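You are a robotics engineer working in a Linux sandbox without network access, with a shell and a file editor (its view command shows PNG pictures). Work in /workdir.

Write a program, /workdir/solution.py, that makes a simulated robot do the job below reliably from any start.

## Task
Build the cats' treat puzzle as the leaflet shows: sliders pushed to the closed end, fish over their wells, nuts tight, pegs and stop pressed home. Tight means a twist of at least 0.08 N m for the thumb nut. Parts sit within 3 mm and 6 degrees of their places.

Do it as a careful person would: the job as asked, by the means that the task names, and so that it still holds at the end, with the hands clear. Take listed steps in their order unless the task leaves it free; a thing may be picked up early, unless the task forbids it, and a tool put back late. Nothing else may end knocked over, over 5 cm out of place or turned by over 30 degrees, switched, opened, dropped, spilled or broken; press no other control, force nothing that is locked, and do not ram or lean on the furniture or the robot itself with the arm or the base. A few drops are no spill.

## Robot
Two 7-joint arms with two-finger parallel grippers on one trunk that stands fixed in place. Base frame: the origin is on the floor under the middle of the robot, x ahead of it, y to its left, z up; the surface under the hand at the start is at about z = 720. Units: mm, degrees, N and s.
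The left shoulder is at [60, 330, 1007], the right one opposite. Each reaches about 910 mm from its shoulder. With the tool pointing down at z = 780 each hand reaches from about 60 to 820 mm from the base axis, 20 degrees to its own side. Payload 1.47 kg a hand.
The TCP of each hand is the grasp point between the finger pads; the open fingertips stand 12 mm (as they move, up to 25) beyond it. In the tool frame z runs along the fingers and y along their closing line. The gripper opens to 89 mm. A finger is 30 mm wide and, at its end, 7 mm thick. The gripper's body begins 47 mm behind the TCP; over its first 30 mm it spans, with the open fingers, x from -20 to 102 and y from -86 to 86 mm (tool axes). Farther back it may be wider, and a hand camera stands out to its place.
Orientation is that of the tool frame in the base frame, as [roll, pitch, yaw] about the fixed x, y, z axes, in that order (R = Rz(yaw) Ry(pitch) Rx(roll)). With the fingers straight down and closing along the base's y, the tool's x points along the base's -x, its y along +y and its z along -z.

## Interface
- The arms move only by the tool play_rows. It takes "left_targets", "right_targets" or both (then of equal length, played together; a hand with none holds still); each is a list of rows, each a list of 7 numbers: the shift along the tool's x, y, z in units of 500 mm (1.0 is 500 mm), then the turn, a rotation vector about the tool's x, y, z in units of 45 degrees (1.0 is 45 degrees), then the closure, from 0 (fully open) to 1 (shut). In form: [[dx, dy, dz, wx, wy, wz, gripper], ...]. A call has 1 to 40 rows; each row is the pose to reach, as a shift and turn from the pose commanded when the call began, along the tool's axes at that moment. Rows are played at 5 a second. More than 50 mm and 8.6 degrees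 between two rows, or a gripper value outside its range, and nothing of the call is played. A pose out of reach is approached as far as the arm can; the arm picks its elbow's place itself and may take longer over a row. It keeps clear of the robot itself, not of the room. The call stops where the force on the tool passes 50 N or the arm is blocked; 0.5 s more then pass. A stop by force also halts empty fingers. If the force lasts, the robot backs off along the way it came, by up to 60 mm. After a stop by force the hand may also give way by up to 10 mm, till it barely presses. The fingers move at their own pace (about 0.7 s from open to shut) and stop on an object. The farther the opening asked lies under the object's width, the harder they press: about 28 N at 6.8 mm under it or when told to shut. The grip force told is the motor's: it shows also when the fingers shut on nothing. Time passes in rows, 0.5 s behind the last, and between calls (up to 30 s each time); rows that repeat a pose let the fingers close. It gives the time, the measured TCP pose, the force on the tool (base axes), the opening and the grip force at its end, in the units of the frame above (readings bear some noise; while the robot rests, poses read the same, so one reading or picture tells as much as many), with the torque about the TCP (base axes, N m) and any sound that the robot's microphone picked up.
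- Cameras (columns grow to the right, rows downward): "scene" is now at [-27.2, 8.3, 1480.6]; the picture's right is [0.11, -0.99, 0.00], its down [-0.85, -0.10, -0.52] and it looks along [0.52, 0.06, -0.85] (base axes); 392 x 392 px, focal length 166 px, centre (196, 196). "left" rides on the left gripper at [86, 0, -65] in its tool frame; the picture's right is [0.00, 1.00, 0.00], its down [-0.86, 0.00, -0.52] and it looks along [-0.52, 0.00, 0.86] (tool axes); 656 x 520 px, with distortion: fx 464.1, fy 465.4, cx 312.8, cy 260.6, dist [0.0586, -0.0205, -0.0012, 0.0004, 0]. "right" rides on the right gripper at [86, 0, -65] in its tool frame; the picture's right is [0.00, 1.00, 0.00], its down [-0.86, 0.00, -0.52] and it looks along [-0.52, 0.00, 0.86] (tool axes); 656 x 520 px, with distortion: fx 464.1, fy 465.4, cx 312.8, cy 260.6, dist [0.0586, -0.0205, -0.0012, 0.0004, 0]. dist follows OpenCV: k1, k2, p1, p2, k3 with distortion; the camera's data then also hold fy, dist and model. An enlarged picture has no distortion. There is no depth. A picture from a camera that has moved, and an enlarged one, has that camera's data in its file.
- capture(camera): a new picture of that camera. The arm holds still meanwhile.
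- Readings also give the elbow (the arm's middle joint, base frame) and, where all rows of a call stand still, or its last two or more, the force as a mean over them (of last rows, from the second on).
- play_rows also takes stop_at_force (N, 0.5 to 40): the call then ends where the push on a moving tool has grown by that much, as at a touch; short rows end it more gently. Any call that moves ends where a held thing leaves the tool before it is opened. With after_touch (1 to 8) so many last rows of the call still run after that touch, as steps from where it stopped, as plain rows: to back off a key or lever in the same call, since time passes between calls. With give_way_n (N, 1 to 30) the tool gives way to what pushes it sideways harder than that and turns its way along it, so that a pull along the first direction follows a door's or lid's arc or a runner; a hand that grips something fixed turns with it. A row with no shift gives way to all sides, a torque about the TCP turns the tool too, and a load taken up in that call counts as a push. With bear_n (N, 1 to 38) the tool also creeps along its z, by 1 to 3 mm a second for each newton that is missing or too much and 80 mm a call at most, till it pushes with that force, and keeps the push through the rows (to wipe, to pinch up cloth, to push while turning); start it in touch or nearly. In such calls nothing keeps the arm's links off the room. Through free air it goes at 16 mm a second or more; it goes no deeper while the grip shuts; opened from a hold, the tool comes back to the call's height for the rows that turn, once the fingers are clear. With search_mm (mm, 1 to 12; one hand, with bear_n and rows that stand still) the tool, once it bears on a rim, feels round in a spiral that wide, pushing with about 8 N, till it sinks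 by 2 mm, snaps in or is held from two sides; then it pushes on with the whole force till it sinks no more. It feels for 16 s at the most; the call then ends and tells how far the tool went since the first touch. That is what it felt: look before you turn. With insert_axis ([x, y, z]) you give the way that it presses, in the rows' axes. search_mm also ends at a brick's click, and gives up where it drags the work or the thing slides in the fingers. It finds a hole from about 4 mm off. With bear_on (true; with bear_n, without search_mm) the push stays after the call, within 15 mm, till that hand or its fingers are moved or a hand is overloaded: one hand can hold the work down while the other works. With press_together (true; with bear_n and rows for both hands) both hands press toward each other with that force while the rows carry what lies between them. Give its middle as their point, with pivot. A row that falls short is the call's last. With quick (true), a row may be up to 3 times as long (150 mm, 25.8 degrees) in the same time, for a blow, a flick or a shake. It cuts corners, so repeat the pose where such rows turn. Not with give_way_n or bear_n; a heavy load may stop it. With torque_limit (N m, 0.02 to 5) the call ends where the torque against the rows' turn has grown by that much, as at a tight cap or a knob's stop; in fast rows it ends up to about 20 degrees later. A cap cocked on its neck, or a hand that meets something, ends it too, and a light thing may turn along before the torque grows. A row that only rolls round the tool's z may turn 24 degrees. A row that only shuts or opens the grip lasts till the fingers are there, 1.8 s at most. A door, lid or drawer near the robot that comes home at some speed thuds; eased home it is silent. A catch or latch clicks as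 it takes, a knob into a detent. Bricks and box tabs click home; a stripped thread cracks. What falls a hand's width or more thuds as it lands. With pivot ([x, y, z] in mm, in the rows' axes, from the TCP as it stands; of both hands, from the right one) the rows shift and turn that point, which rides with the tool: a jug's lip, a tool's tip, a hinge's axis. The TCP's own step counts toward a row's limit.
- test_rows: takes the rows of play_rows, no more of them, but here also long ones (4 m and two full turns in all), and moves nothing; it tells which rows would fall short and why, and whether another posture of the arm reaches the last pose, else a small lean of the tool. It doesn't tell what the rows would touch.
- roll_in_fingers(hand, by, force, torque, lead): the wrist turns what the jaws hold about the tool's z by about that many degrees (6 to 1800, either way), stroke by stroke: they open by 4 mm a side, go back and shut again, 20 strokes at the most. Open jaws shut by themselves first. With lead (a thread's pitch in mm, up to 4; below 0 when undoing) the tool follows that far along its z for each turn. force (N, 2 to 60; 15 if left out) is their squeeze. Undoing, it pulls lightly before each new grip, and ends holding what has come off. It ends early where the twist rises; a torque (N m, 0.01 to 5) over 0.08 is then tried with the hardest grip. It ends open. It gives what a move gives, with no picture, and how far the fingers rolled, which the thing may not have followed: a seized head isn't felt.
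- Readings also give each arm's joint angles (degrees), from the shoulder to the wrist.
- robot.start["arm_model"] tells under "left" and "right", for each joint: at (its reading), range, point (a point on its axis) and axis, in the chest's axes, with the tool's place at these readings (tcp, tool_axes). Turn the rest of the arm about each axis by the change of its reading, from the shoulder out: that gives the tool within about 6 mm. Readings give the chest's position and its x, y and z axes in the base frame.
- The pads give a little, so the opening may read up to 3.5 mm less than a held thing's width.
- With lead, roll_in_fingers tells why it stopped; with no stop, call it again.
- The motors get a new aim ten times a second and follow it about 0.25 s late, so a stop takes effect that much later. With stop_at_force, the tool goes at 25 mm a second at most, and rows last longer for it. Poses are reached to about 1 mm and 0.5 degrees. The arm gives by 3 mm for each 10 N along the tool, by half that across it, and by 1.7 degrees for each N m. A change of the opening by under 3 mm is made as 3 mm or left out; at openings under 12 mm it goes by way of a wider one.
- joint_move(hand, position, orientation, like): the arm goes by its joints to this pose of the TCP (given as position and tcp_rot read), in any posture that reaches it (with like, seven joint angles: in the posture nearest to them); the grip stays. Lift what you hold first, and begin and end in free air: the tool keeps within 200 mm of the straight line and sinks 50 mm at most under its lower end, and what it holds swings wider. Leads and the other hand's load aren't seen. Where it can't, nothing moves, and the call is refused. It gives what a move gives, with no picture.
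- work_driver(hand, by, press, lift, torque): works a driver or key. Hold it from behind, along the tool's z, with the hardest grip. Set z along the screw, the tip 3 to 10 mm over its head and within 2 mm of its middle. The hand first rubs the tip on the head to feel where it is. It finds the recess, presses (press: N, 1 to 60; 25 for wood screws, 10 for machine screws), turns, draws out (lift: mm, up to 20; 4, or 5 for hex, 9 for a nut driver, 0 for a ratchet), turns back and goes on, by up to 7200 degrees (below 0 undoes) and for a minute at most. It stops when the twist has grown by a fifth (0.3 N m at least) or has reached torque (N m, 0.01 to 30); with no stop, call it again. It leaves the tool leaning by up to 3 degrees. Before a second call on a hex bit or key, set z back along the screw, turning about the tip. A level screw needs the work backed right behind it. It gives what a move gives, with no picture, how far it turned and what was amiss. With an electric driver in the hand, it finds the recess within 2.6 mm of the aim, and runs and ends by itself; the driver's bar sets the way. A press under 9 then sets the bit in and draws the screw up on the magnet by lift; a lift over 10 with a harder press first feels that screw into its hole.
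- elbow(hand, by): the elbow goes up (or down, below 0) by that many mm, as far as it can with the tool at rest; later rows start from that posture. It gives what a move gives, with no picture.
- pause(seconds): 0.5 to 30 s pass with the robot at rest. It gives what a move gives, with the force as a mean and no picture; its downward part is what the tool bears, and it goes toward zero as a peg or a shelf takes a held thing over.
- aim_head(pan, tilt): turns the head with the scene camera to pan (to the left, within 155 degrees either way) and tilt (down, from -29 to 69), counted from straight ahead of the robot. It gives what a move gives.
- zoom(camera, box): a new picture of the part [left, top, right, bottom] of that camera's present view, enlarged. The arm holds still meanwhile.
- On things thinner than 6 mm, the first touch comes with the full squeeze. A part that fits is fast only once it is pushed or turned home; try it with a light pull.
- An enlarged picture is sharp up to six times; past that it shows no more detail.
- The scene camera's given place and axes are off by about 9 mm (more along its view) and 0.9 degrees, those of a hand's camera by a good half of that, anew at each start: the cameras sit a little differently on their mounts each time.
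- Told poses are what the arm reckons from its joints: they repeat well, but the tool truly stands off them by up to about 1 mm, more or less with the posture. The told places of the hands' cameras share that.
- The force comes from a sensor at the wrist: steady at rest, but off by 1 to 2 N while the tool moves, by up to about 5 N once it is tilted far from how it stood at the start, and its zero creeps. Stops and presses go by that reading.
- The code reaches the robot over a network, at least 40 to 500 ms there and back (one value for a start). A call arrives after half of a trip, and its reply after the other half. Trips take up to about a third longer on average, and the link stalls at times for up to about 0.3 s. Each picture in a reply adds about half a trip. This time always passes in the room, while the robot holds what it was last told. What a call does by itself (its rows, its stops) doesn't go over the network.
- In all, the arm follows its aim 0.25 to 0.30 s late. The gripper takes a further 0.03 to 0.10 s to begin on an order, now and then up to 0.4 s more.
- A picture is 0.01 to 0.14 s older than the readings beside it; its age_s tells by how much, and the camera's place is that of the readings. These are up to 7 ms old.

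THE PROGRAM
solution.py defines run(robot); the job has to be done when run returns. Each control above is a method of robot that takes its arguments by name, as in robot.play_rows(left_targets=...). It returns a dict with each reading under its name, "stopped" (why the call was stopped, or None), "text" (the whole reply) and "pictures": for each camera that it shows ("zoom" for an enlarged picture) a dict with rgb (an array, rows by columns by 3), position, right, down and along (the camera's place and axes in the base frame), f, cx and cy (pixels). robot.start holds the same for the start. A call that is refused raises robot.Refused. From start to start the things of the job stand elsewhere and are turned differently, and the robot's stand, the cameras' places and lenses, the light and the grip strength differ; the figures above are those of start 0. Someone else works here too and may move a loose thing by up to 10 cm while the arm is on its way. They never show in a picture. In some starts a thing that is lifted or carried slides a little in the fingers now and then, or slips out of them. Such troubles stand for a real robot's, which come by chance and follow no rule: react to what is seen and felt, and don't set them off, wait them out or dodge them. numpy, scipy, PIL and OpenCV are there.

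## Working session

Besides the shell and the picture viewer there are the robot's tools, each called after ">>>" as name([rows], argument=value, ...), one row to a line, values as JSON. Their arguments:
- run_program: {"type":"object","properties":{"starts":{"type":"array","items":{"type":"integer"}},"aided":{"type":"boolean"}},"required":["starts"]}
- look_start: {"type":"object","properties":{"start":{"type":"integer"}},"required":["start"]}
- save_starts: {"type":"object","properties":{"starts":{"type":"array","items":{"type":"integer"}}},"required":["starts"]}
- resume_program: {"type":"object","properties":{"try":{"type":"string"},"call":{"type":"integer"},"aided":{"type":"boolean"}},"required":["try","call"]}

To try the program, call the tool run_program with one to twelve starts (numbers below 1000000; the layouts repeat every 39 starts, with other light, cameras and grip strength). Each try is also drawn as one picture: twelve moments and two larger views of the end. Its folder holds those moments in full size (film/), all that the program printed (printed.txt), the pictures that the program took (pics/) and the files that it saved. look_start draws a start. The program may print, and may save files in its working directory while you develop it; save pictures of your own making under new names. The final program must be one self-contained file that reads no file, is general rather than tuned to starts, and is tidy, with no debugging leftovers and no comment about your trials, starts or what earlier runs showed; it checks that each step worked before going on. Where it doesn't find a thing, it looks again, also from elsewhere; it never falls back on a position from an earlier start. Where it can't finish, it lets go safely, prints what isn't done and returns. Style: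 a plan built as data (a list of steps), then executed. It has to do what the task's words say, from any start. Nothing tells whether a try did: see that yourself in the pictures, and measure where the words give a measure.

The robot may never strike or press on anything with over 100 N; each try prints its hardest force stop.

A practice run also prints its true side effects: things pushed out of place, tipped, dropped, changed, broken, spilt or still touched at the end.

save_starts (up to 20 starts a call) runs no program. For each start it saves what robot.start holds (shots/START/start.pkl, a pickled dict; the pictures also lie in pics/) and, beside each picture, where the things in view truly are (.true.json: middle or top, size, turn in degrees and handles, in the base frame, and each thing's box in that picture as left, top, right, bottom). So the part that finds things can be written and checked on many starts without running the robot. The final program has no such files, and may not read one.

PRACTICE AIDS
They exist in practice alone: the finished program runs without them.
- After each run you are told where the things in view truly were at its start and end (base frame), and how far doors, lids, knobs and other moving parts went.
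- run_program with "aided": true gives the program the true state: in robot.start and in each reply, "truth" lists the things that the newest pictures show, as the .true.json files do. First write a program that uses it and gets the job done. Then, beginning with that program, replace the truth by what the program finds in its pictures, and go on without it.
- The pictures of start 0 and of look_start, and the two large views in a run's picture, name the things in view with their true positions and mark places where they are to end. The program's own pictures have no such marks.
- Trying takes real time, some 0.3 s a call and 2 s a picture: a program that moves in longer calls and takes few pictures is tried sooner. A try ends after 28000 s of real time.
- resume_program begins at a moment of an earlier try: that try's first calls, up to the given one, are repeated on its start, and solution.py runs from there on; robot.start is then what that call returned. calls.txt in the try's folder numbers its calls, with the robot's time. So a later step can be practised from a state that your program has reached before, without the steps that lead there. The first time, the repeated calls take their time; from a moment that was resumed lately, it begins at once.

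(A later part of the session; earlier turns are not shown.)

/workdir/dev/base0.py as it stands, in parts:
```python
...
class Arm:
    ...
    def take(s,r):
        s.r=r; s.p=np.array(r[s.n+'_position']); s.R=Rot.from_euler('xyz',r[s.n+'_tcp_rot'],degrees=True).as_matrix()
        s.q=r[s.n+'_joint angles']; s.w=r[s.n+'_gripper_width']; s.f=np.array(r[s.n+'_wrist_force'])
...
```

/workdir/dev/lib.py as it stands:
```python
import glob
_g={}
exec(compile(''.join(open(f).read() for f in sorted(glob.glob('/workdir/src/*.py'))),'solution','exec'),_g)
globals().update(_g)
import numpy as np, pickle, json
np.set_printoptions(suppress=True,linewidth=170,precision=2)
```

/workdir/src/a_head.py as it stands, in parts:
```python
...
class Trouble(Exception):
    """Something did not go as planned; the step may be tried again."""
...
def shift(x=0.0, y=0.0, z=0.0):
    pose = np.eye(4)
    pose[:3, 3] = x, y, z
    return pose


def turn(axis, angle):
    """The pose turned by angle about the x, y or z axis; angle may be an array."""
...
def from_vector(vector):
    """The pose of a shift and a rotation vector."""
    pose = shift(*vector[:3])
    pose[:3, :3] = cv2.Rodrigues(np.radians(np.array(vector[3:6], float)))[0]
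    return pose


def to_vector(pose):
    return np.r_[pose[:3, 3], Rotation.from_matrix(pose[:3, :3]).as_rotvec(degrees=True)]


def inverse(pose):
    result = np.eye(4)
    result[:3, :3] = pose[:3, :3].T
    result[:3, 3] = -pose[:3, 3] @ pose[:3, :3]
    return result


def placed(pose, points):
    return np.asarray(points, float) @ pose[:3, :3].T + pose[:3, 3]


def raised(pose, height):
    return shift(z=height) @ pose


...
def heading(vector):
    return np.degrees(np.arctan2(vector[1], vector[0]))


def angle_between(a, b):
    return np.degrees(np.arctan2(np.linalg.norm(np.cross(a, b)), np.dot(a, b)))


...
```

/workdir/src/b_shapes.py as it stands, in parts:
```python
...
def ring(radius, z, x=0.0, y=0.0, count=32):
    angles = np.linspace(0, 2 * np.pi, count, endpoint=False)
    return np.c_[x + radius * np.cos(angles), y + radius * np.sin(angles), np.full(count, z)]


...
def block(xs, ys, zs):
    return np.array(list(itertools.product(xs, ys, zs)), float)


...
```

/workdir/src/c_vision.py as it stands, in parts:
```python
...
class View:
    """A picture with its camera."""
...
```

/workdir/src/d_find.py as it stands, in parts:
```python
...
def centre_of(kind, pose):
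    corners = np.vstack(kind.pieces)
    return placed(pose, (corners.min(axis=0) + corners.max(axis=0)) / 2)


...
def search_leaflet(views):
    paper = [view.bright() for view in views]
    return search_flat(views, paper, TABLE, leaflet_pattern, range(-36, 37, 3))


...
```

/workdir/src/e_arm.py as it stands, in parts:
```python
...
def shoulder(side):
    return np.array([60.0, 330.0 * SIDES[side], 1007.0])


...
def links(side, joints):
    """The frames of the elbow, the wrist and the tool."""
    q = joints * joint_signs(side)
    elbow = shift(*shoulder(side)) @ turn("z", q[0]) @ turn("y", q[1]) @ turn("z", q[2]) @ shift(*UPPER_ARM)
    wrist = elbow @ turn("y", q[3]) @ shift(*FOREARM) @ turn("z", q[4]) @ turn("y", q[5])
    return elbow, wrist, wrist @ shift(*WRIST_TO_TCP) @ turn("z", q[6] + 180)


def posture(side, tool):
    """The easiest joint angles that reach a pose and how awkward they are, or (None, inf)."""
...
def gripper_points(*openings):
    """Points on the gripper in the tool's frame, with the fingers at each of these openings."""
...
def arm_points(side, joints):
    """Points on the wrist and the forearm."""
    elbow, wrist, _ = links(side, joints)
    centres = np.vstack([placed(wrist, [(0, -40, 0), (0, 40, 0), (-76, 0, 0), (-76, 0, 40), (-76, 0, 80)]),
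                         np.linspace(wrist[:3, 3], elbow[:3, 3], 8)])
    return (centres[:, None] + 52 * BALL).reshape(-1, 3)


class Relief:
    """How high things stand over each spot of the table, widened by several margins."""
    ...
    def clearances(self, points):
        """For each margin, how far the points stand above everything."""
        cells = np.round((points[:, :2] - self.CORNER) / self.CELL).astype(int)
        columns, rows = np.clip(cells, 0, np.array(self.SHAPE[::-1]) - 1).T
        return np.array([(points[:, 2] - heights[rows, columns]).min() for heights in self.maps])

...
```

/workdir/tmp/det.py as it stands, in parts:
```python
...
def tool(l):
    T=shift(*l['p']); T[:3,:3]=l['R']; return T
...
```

```bash
cd /workdir && export OPENBLAS_NUM_THREADS=1 && cat > src/f_hand.py <<'E'
# ---------------------------------------------------------------- moving a hand

class Hand:
    """One arm with its gripper and its camera."""

    def __init__(self, robot, side):
        self.robot, self.side = robot, side
        self.correction, self.gains = np.eye(4), None
        self.read(robot.start)
        self.asked = self.opening

    def read(self, reply):
        self.pose = shift(*reply[self.side + "_position"])
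        self.pose[:3, :3] = Rotation.from_euler("xyz", reply[self.side + "_tcp_rot"], degrees=True).as_matrix()
        self.joints = np.array(reply[self.side + "_joint angles"])
        self.opening = reply[self.side + "_gripper_width"]
        self.force = np.array(reply[self.side + "_wrist_force"])

    def call(self, control, **arguments):
        try:
            reply = getattr(self.robot, control)(**arguments)
        except self.robot.Refused as refusal:
            raise Trouble(f"{control} was refused: {refusal}") from None
        self.read(reply)
        return reply

    def look(self):
        picture = self.robot.capture(camera=self.side)["pictures"][self.side]
        return View(picture, self.correction, self.gains)

    def rows(self, poses):
        closure = float(np.clip(1 - self.asked / FULL_OPENING, 0, 1))
        back = inverse(self.pose)
        return {self.side + "_targets": [[*(to_vector(back @ pose) / ([500] * 3 + [45] * 3)).tolist(), closure]
                                         for pose in poses]}

    def divide(self, corners, step):
        """The way through some poses, in steps that rows can take."""
        poses = [self.pose]
        for corner in corners:
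            start, vector = poses[-1], to_vector(inverse(poses[-1]) @ corner)
            count = 1 + int(max(np.linalg.norm(vector[:3]) / step, np.linalg.norm(vector[3:]) / 7.5))
            poses += [start @ from_vector(vector * (i + 1) / count) for i in range(count)]
        return poses[1:]

    def play(self, corners, step=42.0, **options):
        """Go through the poses; tells why the hand was stopped, or None."""
        poses = self.divide(corners, step)
        while poses:
            count = sum(itertools.takewhile(bool, (gap(self.pose, pose)[1] < 170 for pose in poses[:40])))
            stopped = self.call("play_rows", **self.rows(poses[:count]), **options)["stopped"]
            if stopped:
                return stopped
            poses = self.divide(poses[count:], step + 5)
        return None

    def move(self, *corners, step=42.0):
        stopped = self.play(corners, step)
        if stopped or gap(self.pose, corners[-1])[0] > 12:
            raise Trouble(f"the {self.side} hand did not arrive: {stopped}")

    def feel(self, *corners, force, step=2.0):
        """Go slowly, till the push has grown by force."""
        return self.play(corners, step, stop_at_force=force)

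    def rise(self, height):
        self.move(raised(self.pose, height), step=20.0)

    def grip(self, opening):
        self.asked = opening
        self.call("play_rows", **self.rows([self.pose]))

    def bear(self, force, direction, seconds=1.0, **options):
        """Push along a direction of the base frame."""
        return self.call("play_rows", **self.rows([self.pose] * round(5 * seconds)), bear_n=force,
                         insert_axis=(direction @ self.pose[:3, :3]).tolist(), **options)

    def way(self, goal, joints, relief, load):
        """Poses along the joints' straight way to a goal, lifted and drawn in to clear the relief."""
        shares = np.linspace(0, 1, 3 + int(abs(joints - self.joints).max() / 5))
        postures = self.joints + shares[:, None] * (joints - self.joints)
        tools = [self.pose] + [links(self.side, q)[2] for q in postures[1:-1]] + [goal]
        own = np.vstack([gripper_points(round(self.opening), round(self.asked)), load])
        bodies = [np.vstack([placed(tool, own), arm_points(self.side, q)]) for tool, q in zip(tools, postures)]
        spots = np.array([tool[:3, 3] for tool in tools])
        inward = (shoulder(self.side) - spots) * [1, 1, 0]
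        inward *= np.sin(np.pi * shares)[:, None] / np.linalg.norm(inward, axis=1, keepdims=True)
        apart = np.linalg.norm(spots[:, None, :2] - spots[:, :2], axis=2)
        options = []
        for pull in (0, 100, 200):
            needs = np.array([18 - relief.clearances(body + pull * towards) for body, towards in zip(bodies, inward)])
            for margin, penalty in ((-1, 0), (-2, 40), (-3, 100)):
                lifts = np.maximum(0, (needs[:, margin] - 0.5 * np.maximum(0, apart - 30)).max(axis=1))
                options.append((lifts.max() + penalty + pull / 2, pull * inward + lifts[:, None] * UP))
            if options[0][0] < 90:
                break
        offsets = min(options, key=lambda option: option[0])[1]
        return [shift(*offset) @ tool for offset, tool in zip(offsets, tools)]

    def swing(self, goal, joints):
        """Go by the joints, in free air."""
        orientation = Rotation.from_matrix(goal[:3, :3]).as_euler("xyz", degrees=True)
        reply = self.call("joint_move", hand=self.side, position=goal[:3, 3].tolist(),
                          orientation=orientation.tolist(), like=joints.tolist())
        if reply["stopped"]:
            raise Trouble(f"the {self.side} hand did not arrive: {reply['stopped']}")

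    def travel(self, goal, relief, load=np.zeros((0, 3))):
        """Go to a pose over the things on the table, and arrive in an easy posture."""
        joints, _ = posture(self.side, goal)
        if joints is None:
            raise Trouble(f"the {self.side} hand cannot reach its goal")
        way = self.way(goal, joints, relief, load)
        if gap(self.pose, way[0])[0] > 5:
            self.move(way[0], step=25.0)
        reply = self.robot.test_rows(**self.rows(way[::-1 - len(way) // 38][::-1]))
        if reply.get(self.side + " hand would fall short"):
            height = max(pose[2, 3] for pose in way) + 50
            self.rise(height - self.pose[2, 3])
            self.swing(raised(goal, height - goal[2, 3]), joints)
        else:
            self.move(*thinned(way))
            elbow, wrist, _ = (gap(a, b)[0] for a, b in zip(links(self.side, self.joints), links(self.side, joints)))
            if elbow > 70 + way[-1][2, 3] - goal[2, 3] or abs(self.joints[6] - joints[6]) > 20:
                self.swing(way[-1], joints)
        if gap(self.pose, goal)[0] > 3:
            self.move(goal, step=25.0)


def thinned(poses):
    """Leave out the poses that a row can pass over."""
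    kept = [poses[0]]
    for pose, following in zip(poses[1:], poses[2:]):
        distance, angle = gap(kept[-1], following)
        if distance > 40 or angle > 7.2:
            kept.append(pose)
    return kept[1:] + [poses[-1]]


E
cat > src/g_plan.py <<'E'
# ---------------------------------------------------------------- choosing grasps

# hold: the tool in the part's frame; goal: the part's pose at the end of the move;
# target: "table", "rack" or "board".
Move = namedtuple("Move", "cost side width hold goal target")
NO_MOVE = Move(np.inf, None, None, None, None, None)
ROOM_TO_TAKE, ROOM_TO_LEAVE = 14.0, 10.0
EXTRA_MOVE, GOOD_ENOUGH = 5.0, 5.0


def cheapest(moves):
    return min(moves, key=lambda move: move.cost, default=NO_MOVE)


def is_upright(pose):
    return pose[2, 2] > 0.9


class Planner:
    """Finds the hand and the grasp that take a part to its place, if need be in stages."""

    def __init__(self, kind, relief, places, racks, spots, side):
        self.kind, self.relief, self.places, self.spots, self.side = kind, relief, places, spots, side
        self.racks = racks if not is_upright(kind.rest) else []
        self.judged = {}

    def judge(self, side, tool, width, room):
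        key = side, width, room, (np.round(tool, 3) + 0.0).tobytes()
        if key not in self.judged:
            self.judged[key] = self.relief.judge(side, tool, (width, width + room))
        return self.judged[key]

    def move(self, pose, goals, target):
        """The best single move of a part from a pose to the first goal, and on through the others."""
        best = NO_MOVE
        symmetry = self.kind.symmetry if is_upright(goals[0]) else ONE_WAY
        for grasp in sorted(self.kind.grasps, key=lambda grasp: grasp.cost):
            if target == "board" and not grasp.final:
                continue
            for side, spin in itertools.product(SIDES, grasp.spins):
                hold = turn("z", spin) @ grasp.pose
                cost = grasp.cost + (side != self.side)
                if cost >= best.cost or (pose @ hold)[2, 2] > -0.3:
                    continue
                taking, awkward = self.judge(side, pose @ hold, grasp.width, ROOM_TO_TAKE)
                cost += awkward
                for angle in symmetry if cost < best.cost else ():
                    ends = [self.judge(side, goal @ turn("z", angle) @ hold, grasp.width, ROOM_TO_LEAVE)
                            for goal in goals]
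                    total = cost + max(awkward for _, awkward in ends)
                    if total < best.cost:
                        total += abs(ends[0][0] - taking).max() / 120
                        best = cheapest([best, Move(total, side, grasp.width, hold, goals[0] @ turn("z", angle), target)])
        return best

    def without_table(self, pose):
        """The first move of the best way to the board, straight or by the rack."""
        best = self.move(pose, self.places, "board")
        for hole in self.racks if best.cost > EXTRA_MOVE and not is_upright(pose) else ():
            onward = self.move(hole, self.places, "board").cost + EXTRA_MOVE
            if onward < best.cost:
                first = self.move(pose, [hole], "rack")
                best = cheapest([best, first._replace(cost=first.cost + onward)])
        return best

    def by_table(self, pose, limit):
        """The first move of the best way by a free spot of the table, if it costs under limit."""
        best = NO_MOVE._replace(cost=limit)
        for spot in self.spots:
            for yaw in self.kind.yaws[::2]:
                stop = shift(*spot) @ turn("z", yaw) @ self.kind.rest
                first = self.move(pose, [stop], "table")
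                if first.cost + EXTRA_MOVE < best.cost:
                    total = first.cost + EXTRA_MOVE + self.without_table(stop).cost
                    best = cheapest([best, first._replace(cost=total)])
            if best.side and best.cost < EXTRA_MOVE + 2 * GOOD_ENOUGH:
                break
        return best if best.side else NO_MOVE


E
cat > tmp/plan.py <<'E'
import sys,time,glob; sys.path.insert(0,'dev')
from lib import *
NAME={'blue slider':'slider','cup lid':'lid','orange fish':'fish','green peg':'peg'}
def slices(lf):
    out=[]
    for x in range(0,193,12):
        out.append(placed(lf,block((x,193),(-210,210),(min(265,(x+12)*265/135),))))
    return out
for s in map(int,sys.argv[1:]):
    T={}
    for f in glob.glob(f'/workdir/shots/{s}/pics/*.true.json'):
        for t in json.load(open(f))['things']: T[(t['name'],tuple(t['centre']))]=t
    parts=[]
    for t in T.values():
        if t['name']=='puzzle board': B=shift(*t['centre'][:2],720)@turn('z',t['yaw']); continue
        k=KINDS[NAME.get(t['name'],t['name'])]
        P=shift(*t['centre'][:2],720)@turn('z',t['yaw'])
        parts.append([k,P@shift(*(-centre_of(k,k.rest)*[1,1,0]))@k.rest])
    lf=shift(placed(B,BOARD)[:,0].max()+70,B[1,3],720)
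    steps=[('slider',[shift(BAY_X,CHANNEL_Y,FLOOR),shift(x,CHANNEL_Y,FLOOR)]) for x in(-120,-70,-20)]+[('fish',[shift(*c,30)]) for c in STUDS]
    steps+=[('peg',[shift(*c,21)]) for c in sorted(PEG_HOLES,key=lambda c:-np.linalg.norm(placed(B,(*c,0))[:2]-(60,-330)))[2:]]+[(n,[shift(*c,16)]) for n,c in RECESSES.items()]+[('lid',[shift(*c,11+CUP_HEIGHTS[n])]) for n,c in RECESSES.items()]
    done=[];out=[];side='right';t0=time.time()
    for c in sorted(PEG_HOLES,key=lambda c:-np.linalg.norm(placed(B,(*c,0))[:2]-(60,-330)))[:2]: done.append([KINDS['peg'],B@shift(*c,20)])
    for n,pl in steps:
        k=KINDS[n]; opts=[]
        for p in [p for p in parts if p[0] is k]:
            R=Relief([placed(B,BOARD)]+slices(lf)+[placed(q[1],c) for q in parts+done if q is not p for c in q[0].pieces])
            sp=[(x,y,720) for x in range(350,700,50) for y in range(-450,451,50)]
            sp=[a for a in sp if R.clearances(ring(45,1)+a)[-1]>0 and R.clearances(np.array([a])+UP)[-1]>0]
            sp.sort(key=lambda a:np.hypot(a[0]-480,a[1]-p[1][1,3]*.5)); 
            pn=Planner(k,R,[B@a for a in pl],[],sp[:12:2],side); opts.append((pn.without_table(p[1]),pn,p))
            if opts[-1][0].cost<GOOD_ENOUGH: break
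        m,pn,p=min(opts,key=lambda o:o[0].cost)
        if m.cost>EXTRA_MOVE+GOOD_ENOUGH:
            for _,pn2,p2 in opts:
                m2=pn2.by_table(p2[1],m.cost)
                if m2.cost<m.cost: m,pn,p=m2,pn2,p2; break
        if m.side is None: out.append(f'{n}:NONE@{p[1][:2,3].round()}{heading(p[1][:,2]):.0f}')
        else: side=m.side; out.append(f'{n[:2]}{m.side[0].upper()}{"*" if m.target!="board" else ""}{m.cost:.0f}'+(f'/{angle_between(m.hold[:3,2],-UP):.0f}' if n=='peg' else ''))
        parts=[q for q in parts if q is not p]; done.append([k,B@pl[-1]])
    print(s,' '.join(out),f'{time.time()-t0:.0f}s',flush=True)
E
(python tmp/plan.py $(seq 0 2 38) > tmp/p0.txt 2>&1 &) ; timeout 560 python tmp/plan.py $(seq 1 2 38) > tmp/p1.txt 2>&1; cat tmp/p0.txt tmp/p1.txt
```

```text
0 slL3 slR2 slR1 fiL2 fiL2 peR3/60 peL4/65 peR5/60 peR5/65 teR0 yeR0 piR1 liR4 liL2 liL0 12s
2 slR3 slR3 slR3 fiL2 fiR2 peR2/60 peR1/60 peR*12/90 peR*13/90 teL2 yeL1 piL0 liL1 liL0 liL0 14s
4 slL2 slL1 slL1 fiL1 fiR3 peR2/60 peR3/60 peR3/60 peR*8/90 teR0 yeR1 piR1 liR3 liL1 liL0 12s
6 slL2 slL0 slL1 fiL1 fiR2 peL3/60 peR5/60 peR*8/90 peg:NONE@[ 688. -213.]-65 teR0 yeR1 piL3 liR2 liR0 liL1 8s
8 slR0 slR0 slR0 fiL2 fiR2 peR1/60 peR*9/115 peR*15/135 peg:NONE@[758.  -6.]58 teL1 yeL1 piL1 liL1 liL0 liL0 8s
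10 slR0 slR0 slR0 fiL4 fiR2 peR2/60 peR*7/90 peR*14/90 peg:NONE@[ 750. -103.]100 teL1 yeL2 piL1 liL2 liL1 liL0 17s
1 slL2 slL1 slL1 fiL2 fiL1 peR3/60 peR2/60 peR*7/90 peR*16/90 teR0 yeL2 piR1 liR3 liL3 liL0 13s
3 slL1 slL0 slR1 fiR3 fiR2 peR3/60 peR*8/90 peR*10/115 peg:NONE@[ 686. -100.]-32 teL1 yeL1 piL1 liL2 liL0 liL0 16s
5 slR1 slL1 slR2 fiR2 fiR4 peR3/60 peR*13/115 peg:NONE@[ 738. -201.]-149 peg:NONE@[ 701. -116.]107 teL1 yeL1 piL1 liR2 liR0 liL1 9s
7 slR1 slR0 slR0 fiR3 fiR1 peR2/60 peR*8/90 peR*9/90 peR*12/90 teL1 yeL1 piL1 liL2 liL0 liL0 9s
9 slL1 slL1 slL3 fiL1 fiR3 peR1/60 peR*7/90 peR*7/90 peg:NONE@[701. -53.]-70 teL7 yeL1 pink cup:NONE@[705.  98.]0 liL1 liL1 liL0 8s
11 slL2 slL1 slL3 fiR2 fiR2 peR2/65 peR1/60 peR4/60 peR*7/90 teL1 yeL2 piL1 liL1 liL0 liL0 10s
Traceback (most recent call last):
  File "/workdir/tmp/plan.py", line 33, in <module>
    m,pn,p=min(opts,key=lambda o:o[0].cost)
           ~~~^^^^^^^^^^^^^^^^^^^^^^^^^^^^^
ValueError: min() iterable argument is empty
```

```bash
cd /workdir && export OPENBLAS_NUM_THREADS=1 && python - <<'E'
s=open('tmp/plan.py').read()
s=s.replace("lf=shift(placed(B,BOARD)[:,0].max()+70,B[1,3],720)","""pics=pickle.load(open(f'shots/{s}/start.pkl','rb'))['pictures']; lf,lq=search_leaflet([View(p) for p in pics.values()])
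    ends=np.vstack([placed(inverse(lf)@p[1],np.vstack(p[0].pieces)) for p in parts]+[placed(inverse(lf)@B,BOARD)]); near=-ends[abs(ends[:,1])<210][:,0].max()
    if near<25: lf=lf@shift(25-near)""").replace("        m,pn,p=min","        if not opts: continue\n        m,pn,p=min").replace("print(s,' '","print(s,lf[:2,3].round(),round(near),' '").replace('''else: side=m.side; out.append(''','''elif m.cost<5: side=m.side
        else: side=m.side; out.append(''')
open('tmp/plan.py','w').write(s)
E
(python tmp/plan.py $(seq 0 2 38) > tmp/p0.txt 2>&1 &) ; timeout 560 python tmp/plan.py $(seq 1 2 38) > tmp/p1.txt 2>&1; sleep 15; cat tmp/p0.txt tmp/p1.txt
```

```text
0 [714.  92.] 62 peR6/65 13s
14 slR1 slR1 slR0 fiL2 fiL1 peR4/60 peR3/60 peg:NONE@[628. -73.]20 peg:NONE@[768. -72.]-147 teL2 yeR2 piR1 liR2 liL1 liL0 6s
16 slL2 slL1 slR2 fiL2 fiR3 peR3/60 peR*14/90 peg:NONE@[ 658. -223.]29 peg:NONE@[651. -91.]-20 teL1 yeL1 piL1 liR1 liL2 liL0 18s
Traceback (most recent call last):
  File "/workdir/tmp/plan.py", line 20, in <module>
    ends=np.vstack([placed(inverse(lf)@p[1],np.vstack(p[0].pieces)) for p in parts]+[placed(inverse(lf)@B,BOARD)]); near=-ends[abs(ends[:,1])<210][:,0].max()
                                                                                                                          ~~~~~~~~~~~~~~~~~~~~~~~~~~~~~~~~~^^
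ValueError: zero-size array to reduction operation maximum which has no identity
```

```bash
cd /workdir && export OPENBLAS_NUM_THREADS=1 && pkill -f tmp/plan.py; python - <<'E'
s=open('tmp/plan.py').read()
s=s.replace("pics=pickle.load(open(f'shots/{s}/start.pkl','rb'))['pictures']; lf,lq=search_leaflet([View(p) for p in pics.values()])","lf=shift(placed(B,BOARD)[:,0].max()+60,B[1,3],720)").replace("if near<25: lf=lf@shift(25-near)","if near<35: lf=lf@shift(35-near)")
open('tmp/plan.py','w').write(s)
E
python tmp/plan.py $(seq 0 2 38) > tmp/p0.txt 2>&1 & cd /workdir;  OPENBLAS_NUM_THREADS=1 timeout 560 python tmp/plan.py $(seq 1 2 38) > tmp/p1.txt 2>&1; wait; cat tmp/p0.txt tmp/p1.txt
```

```text
0 [712.  85.] 60 peR6/65 10s
2 [828. 138.] 42 peR*12/90 peR*13/90 11s
4 [750.  69.] 60 peR*8/90 7s
6 [735. -12.] -61 peR*8/90 peR*13/90 14s
8 [823.  48.] -13 peR*10/115 peR*8/90 peR*15/135 7s
10 [791. 100.] -16 peL8/55 peR*9/90 12s
12 [690.   0.] 60 fiR5 peL6/60 peR*10/90 10s
14 [805. 101.] -136 peR*8/90 9s
16 [732.  27.] -49 peR*12/90 peR*10/90 19s
18 [764.  52.] -5 peR7/65 peL*14/45 peR*9/90 11s
20 [714. 166.] 60  6s
22 [675.  61.] 60  5s
24 [811.   0.] 14 peR*14/90 peR*9/115 peR*13/90 7s
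26 [787. 126.] -118 peR*9/115 peR*15/90 peR*13/90 11s
28 [801.  50.] -26 peR6/65 peR*10/115 8s
30 [777.  30.] -5 peR*10/65 peR*7/90 peR*11/115 6s
32 [786.  98.] -35 peR*11/135 peR*8/90 5s
34 [750. -74.] -42 peR*11/115 peg:NONE@[ 705. -291.]-6 6s
36 [791.  63.] -16 peR*11/115 peR*12/90 7s
38 [802.  32.] -17 peR*11/115 peR*12/115 11s
1 [764. 101.] 9 peR*7/90 peR*13/90 11s
3 [764.  40.] -11 peR*8/90 peR*8/90 peR*10/115 10s
5 [775. -50.] -50 peR*12/115 7s
7 [742.  -9.] 15 peR*8/90 peR*9/90 peR*12/90 10s
9 [763.  91.] -27 peR*7/90 peR*10/90 peR*7/90 8s
11 [730.  90.] 60 peR*7/90 12s
13 [741. 113.] -52 peL*8/90 peR*9/90 8s
15 [722. 190.] -57 fiL5 peL*9/115 peL*13/90 10s
17 [754. 170.] -110 peL*7/90 13s
19 [736.  -2.] -2 peR*10/90 peR*9/90 13s
21 [924. -40.] -150 peR7/65 peR*16/90 8s
23 [714.  40.] 60 peR*8/90 peR*10/115 peR*8/90 14s
25 [720.  61.] 3 peR*13/90 peR*10/90 11s
27 [799.  35.] -27 peR*7/90 peL*12/115 peg:NONE@[ 796. -201.]-13 8s
29 [655.  41.] 60 peg:NONE@[ 701. -195.]168 7s
31 [754.  83.] -11 peR*13/90 peR*7/90 peR*8/90 7s
33 [831.  49.] -88 peR*9/90 8s
35 [907. -50.] -82 peR6/65 peR*12/135 peR*10/90 8s
37 [ 753. -100.] -15 peR7/65 peR*9/90 peR*11/115 peR*12/115 12s
```

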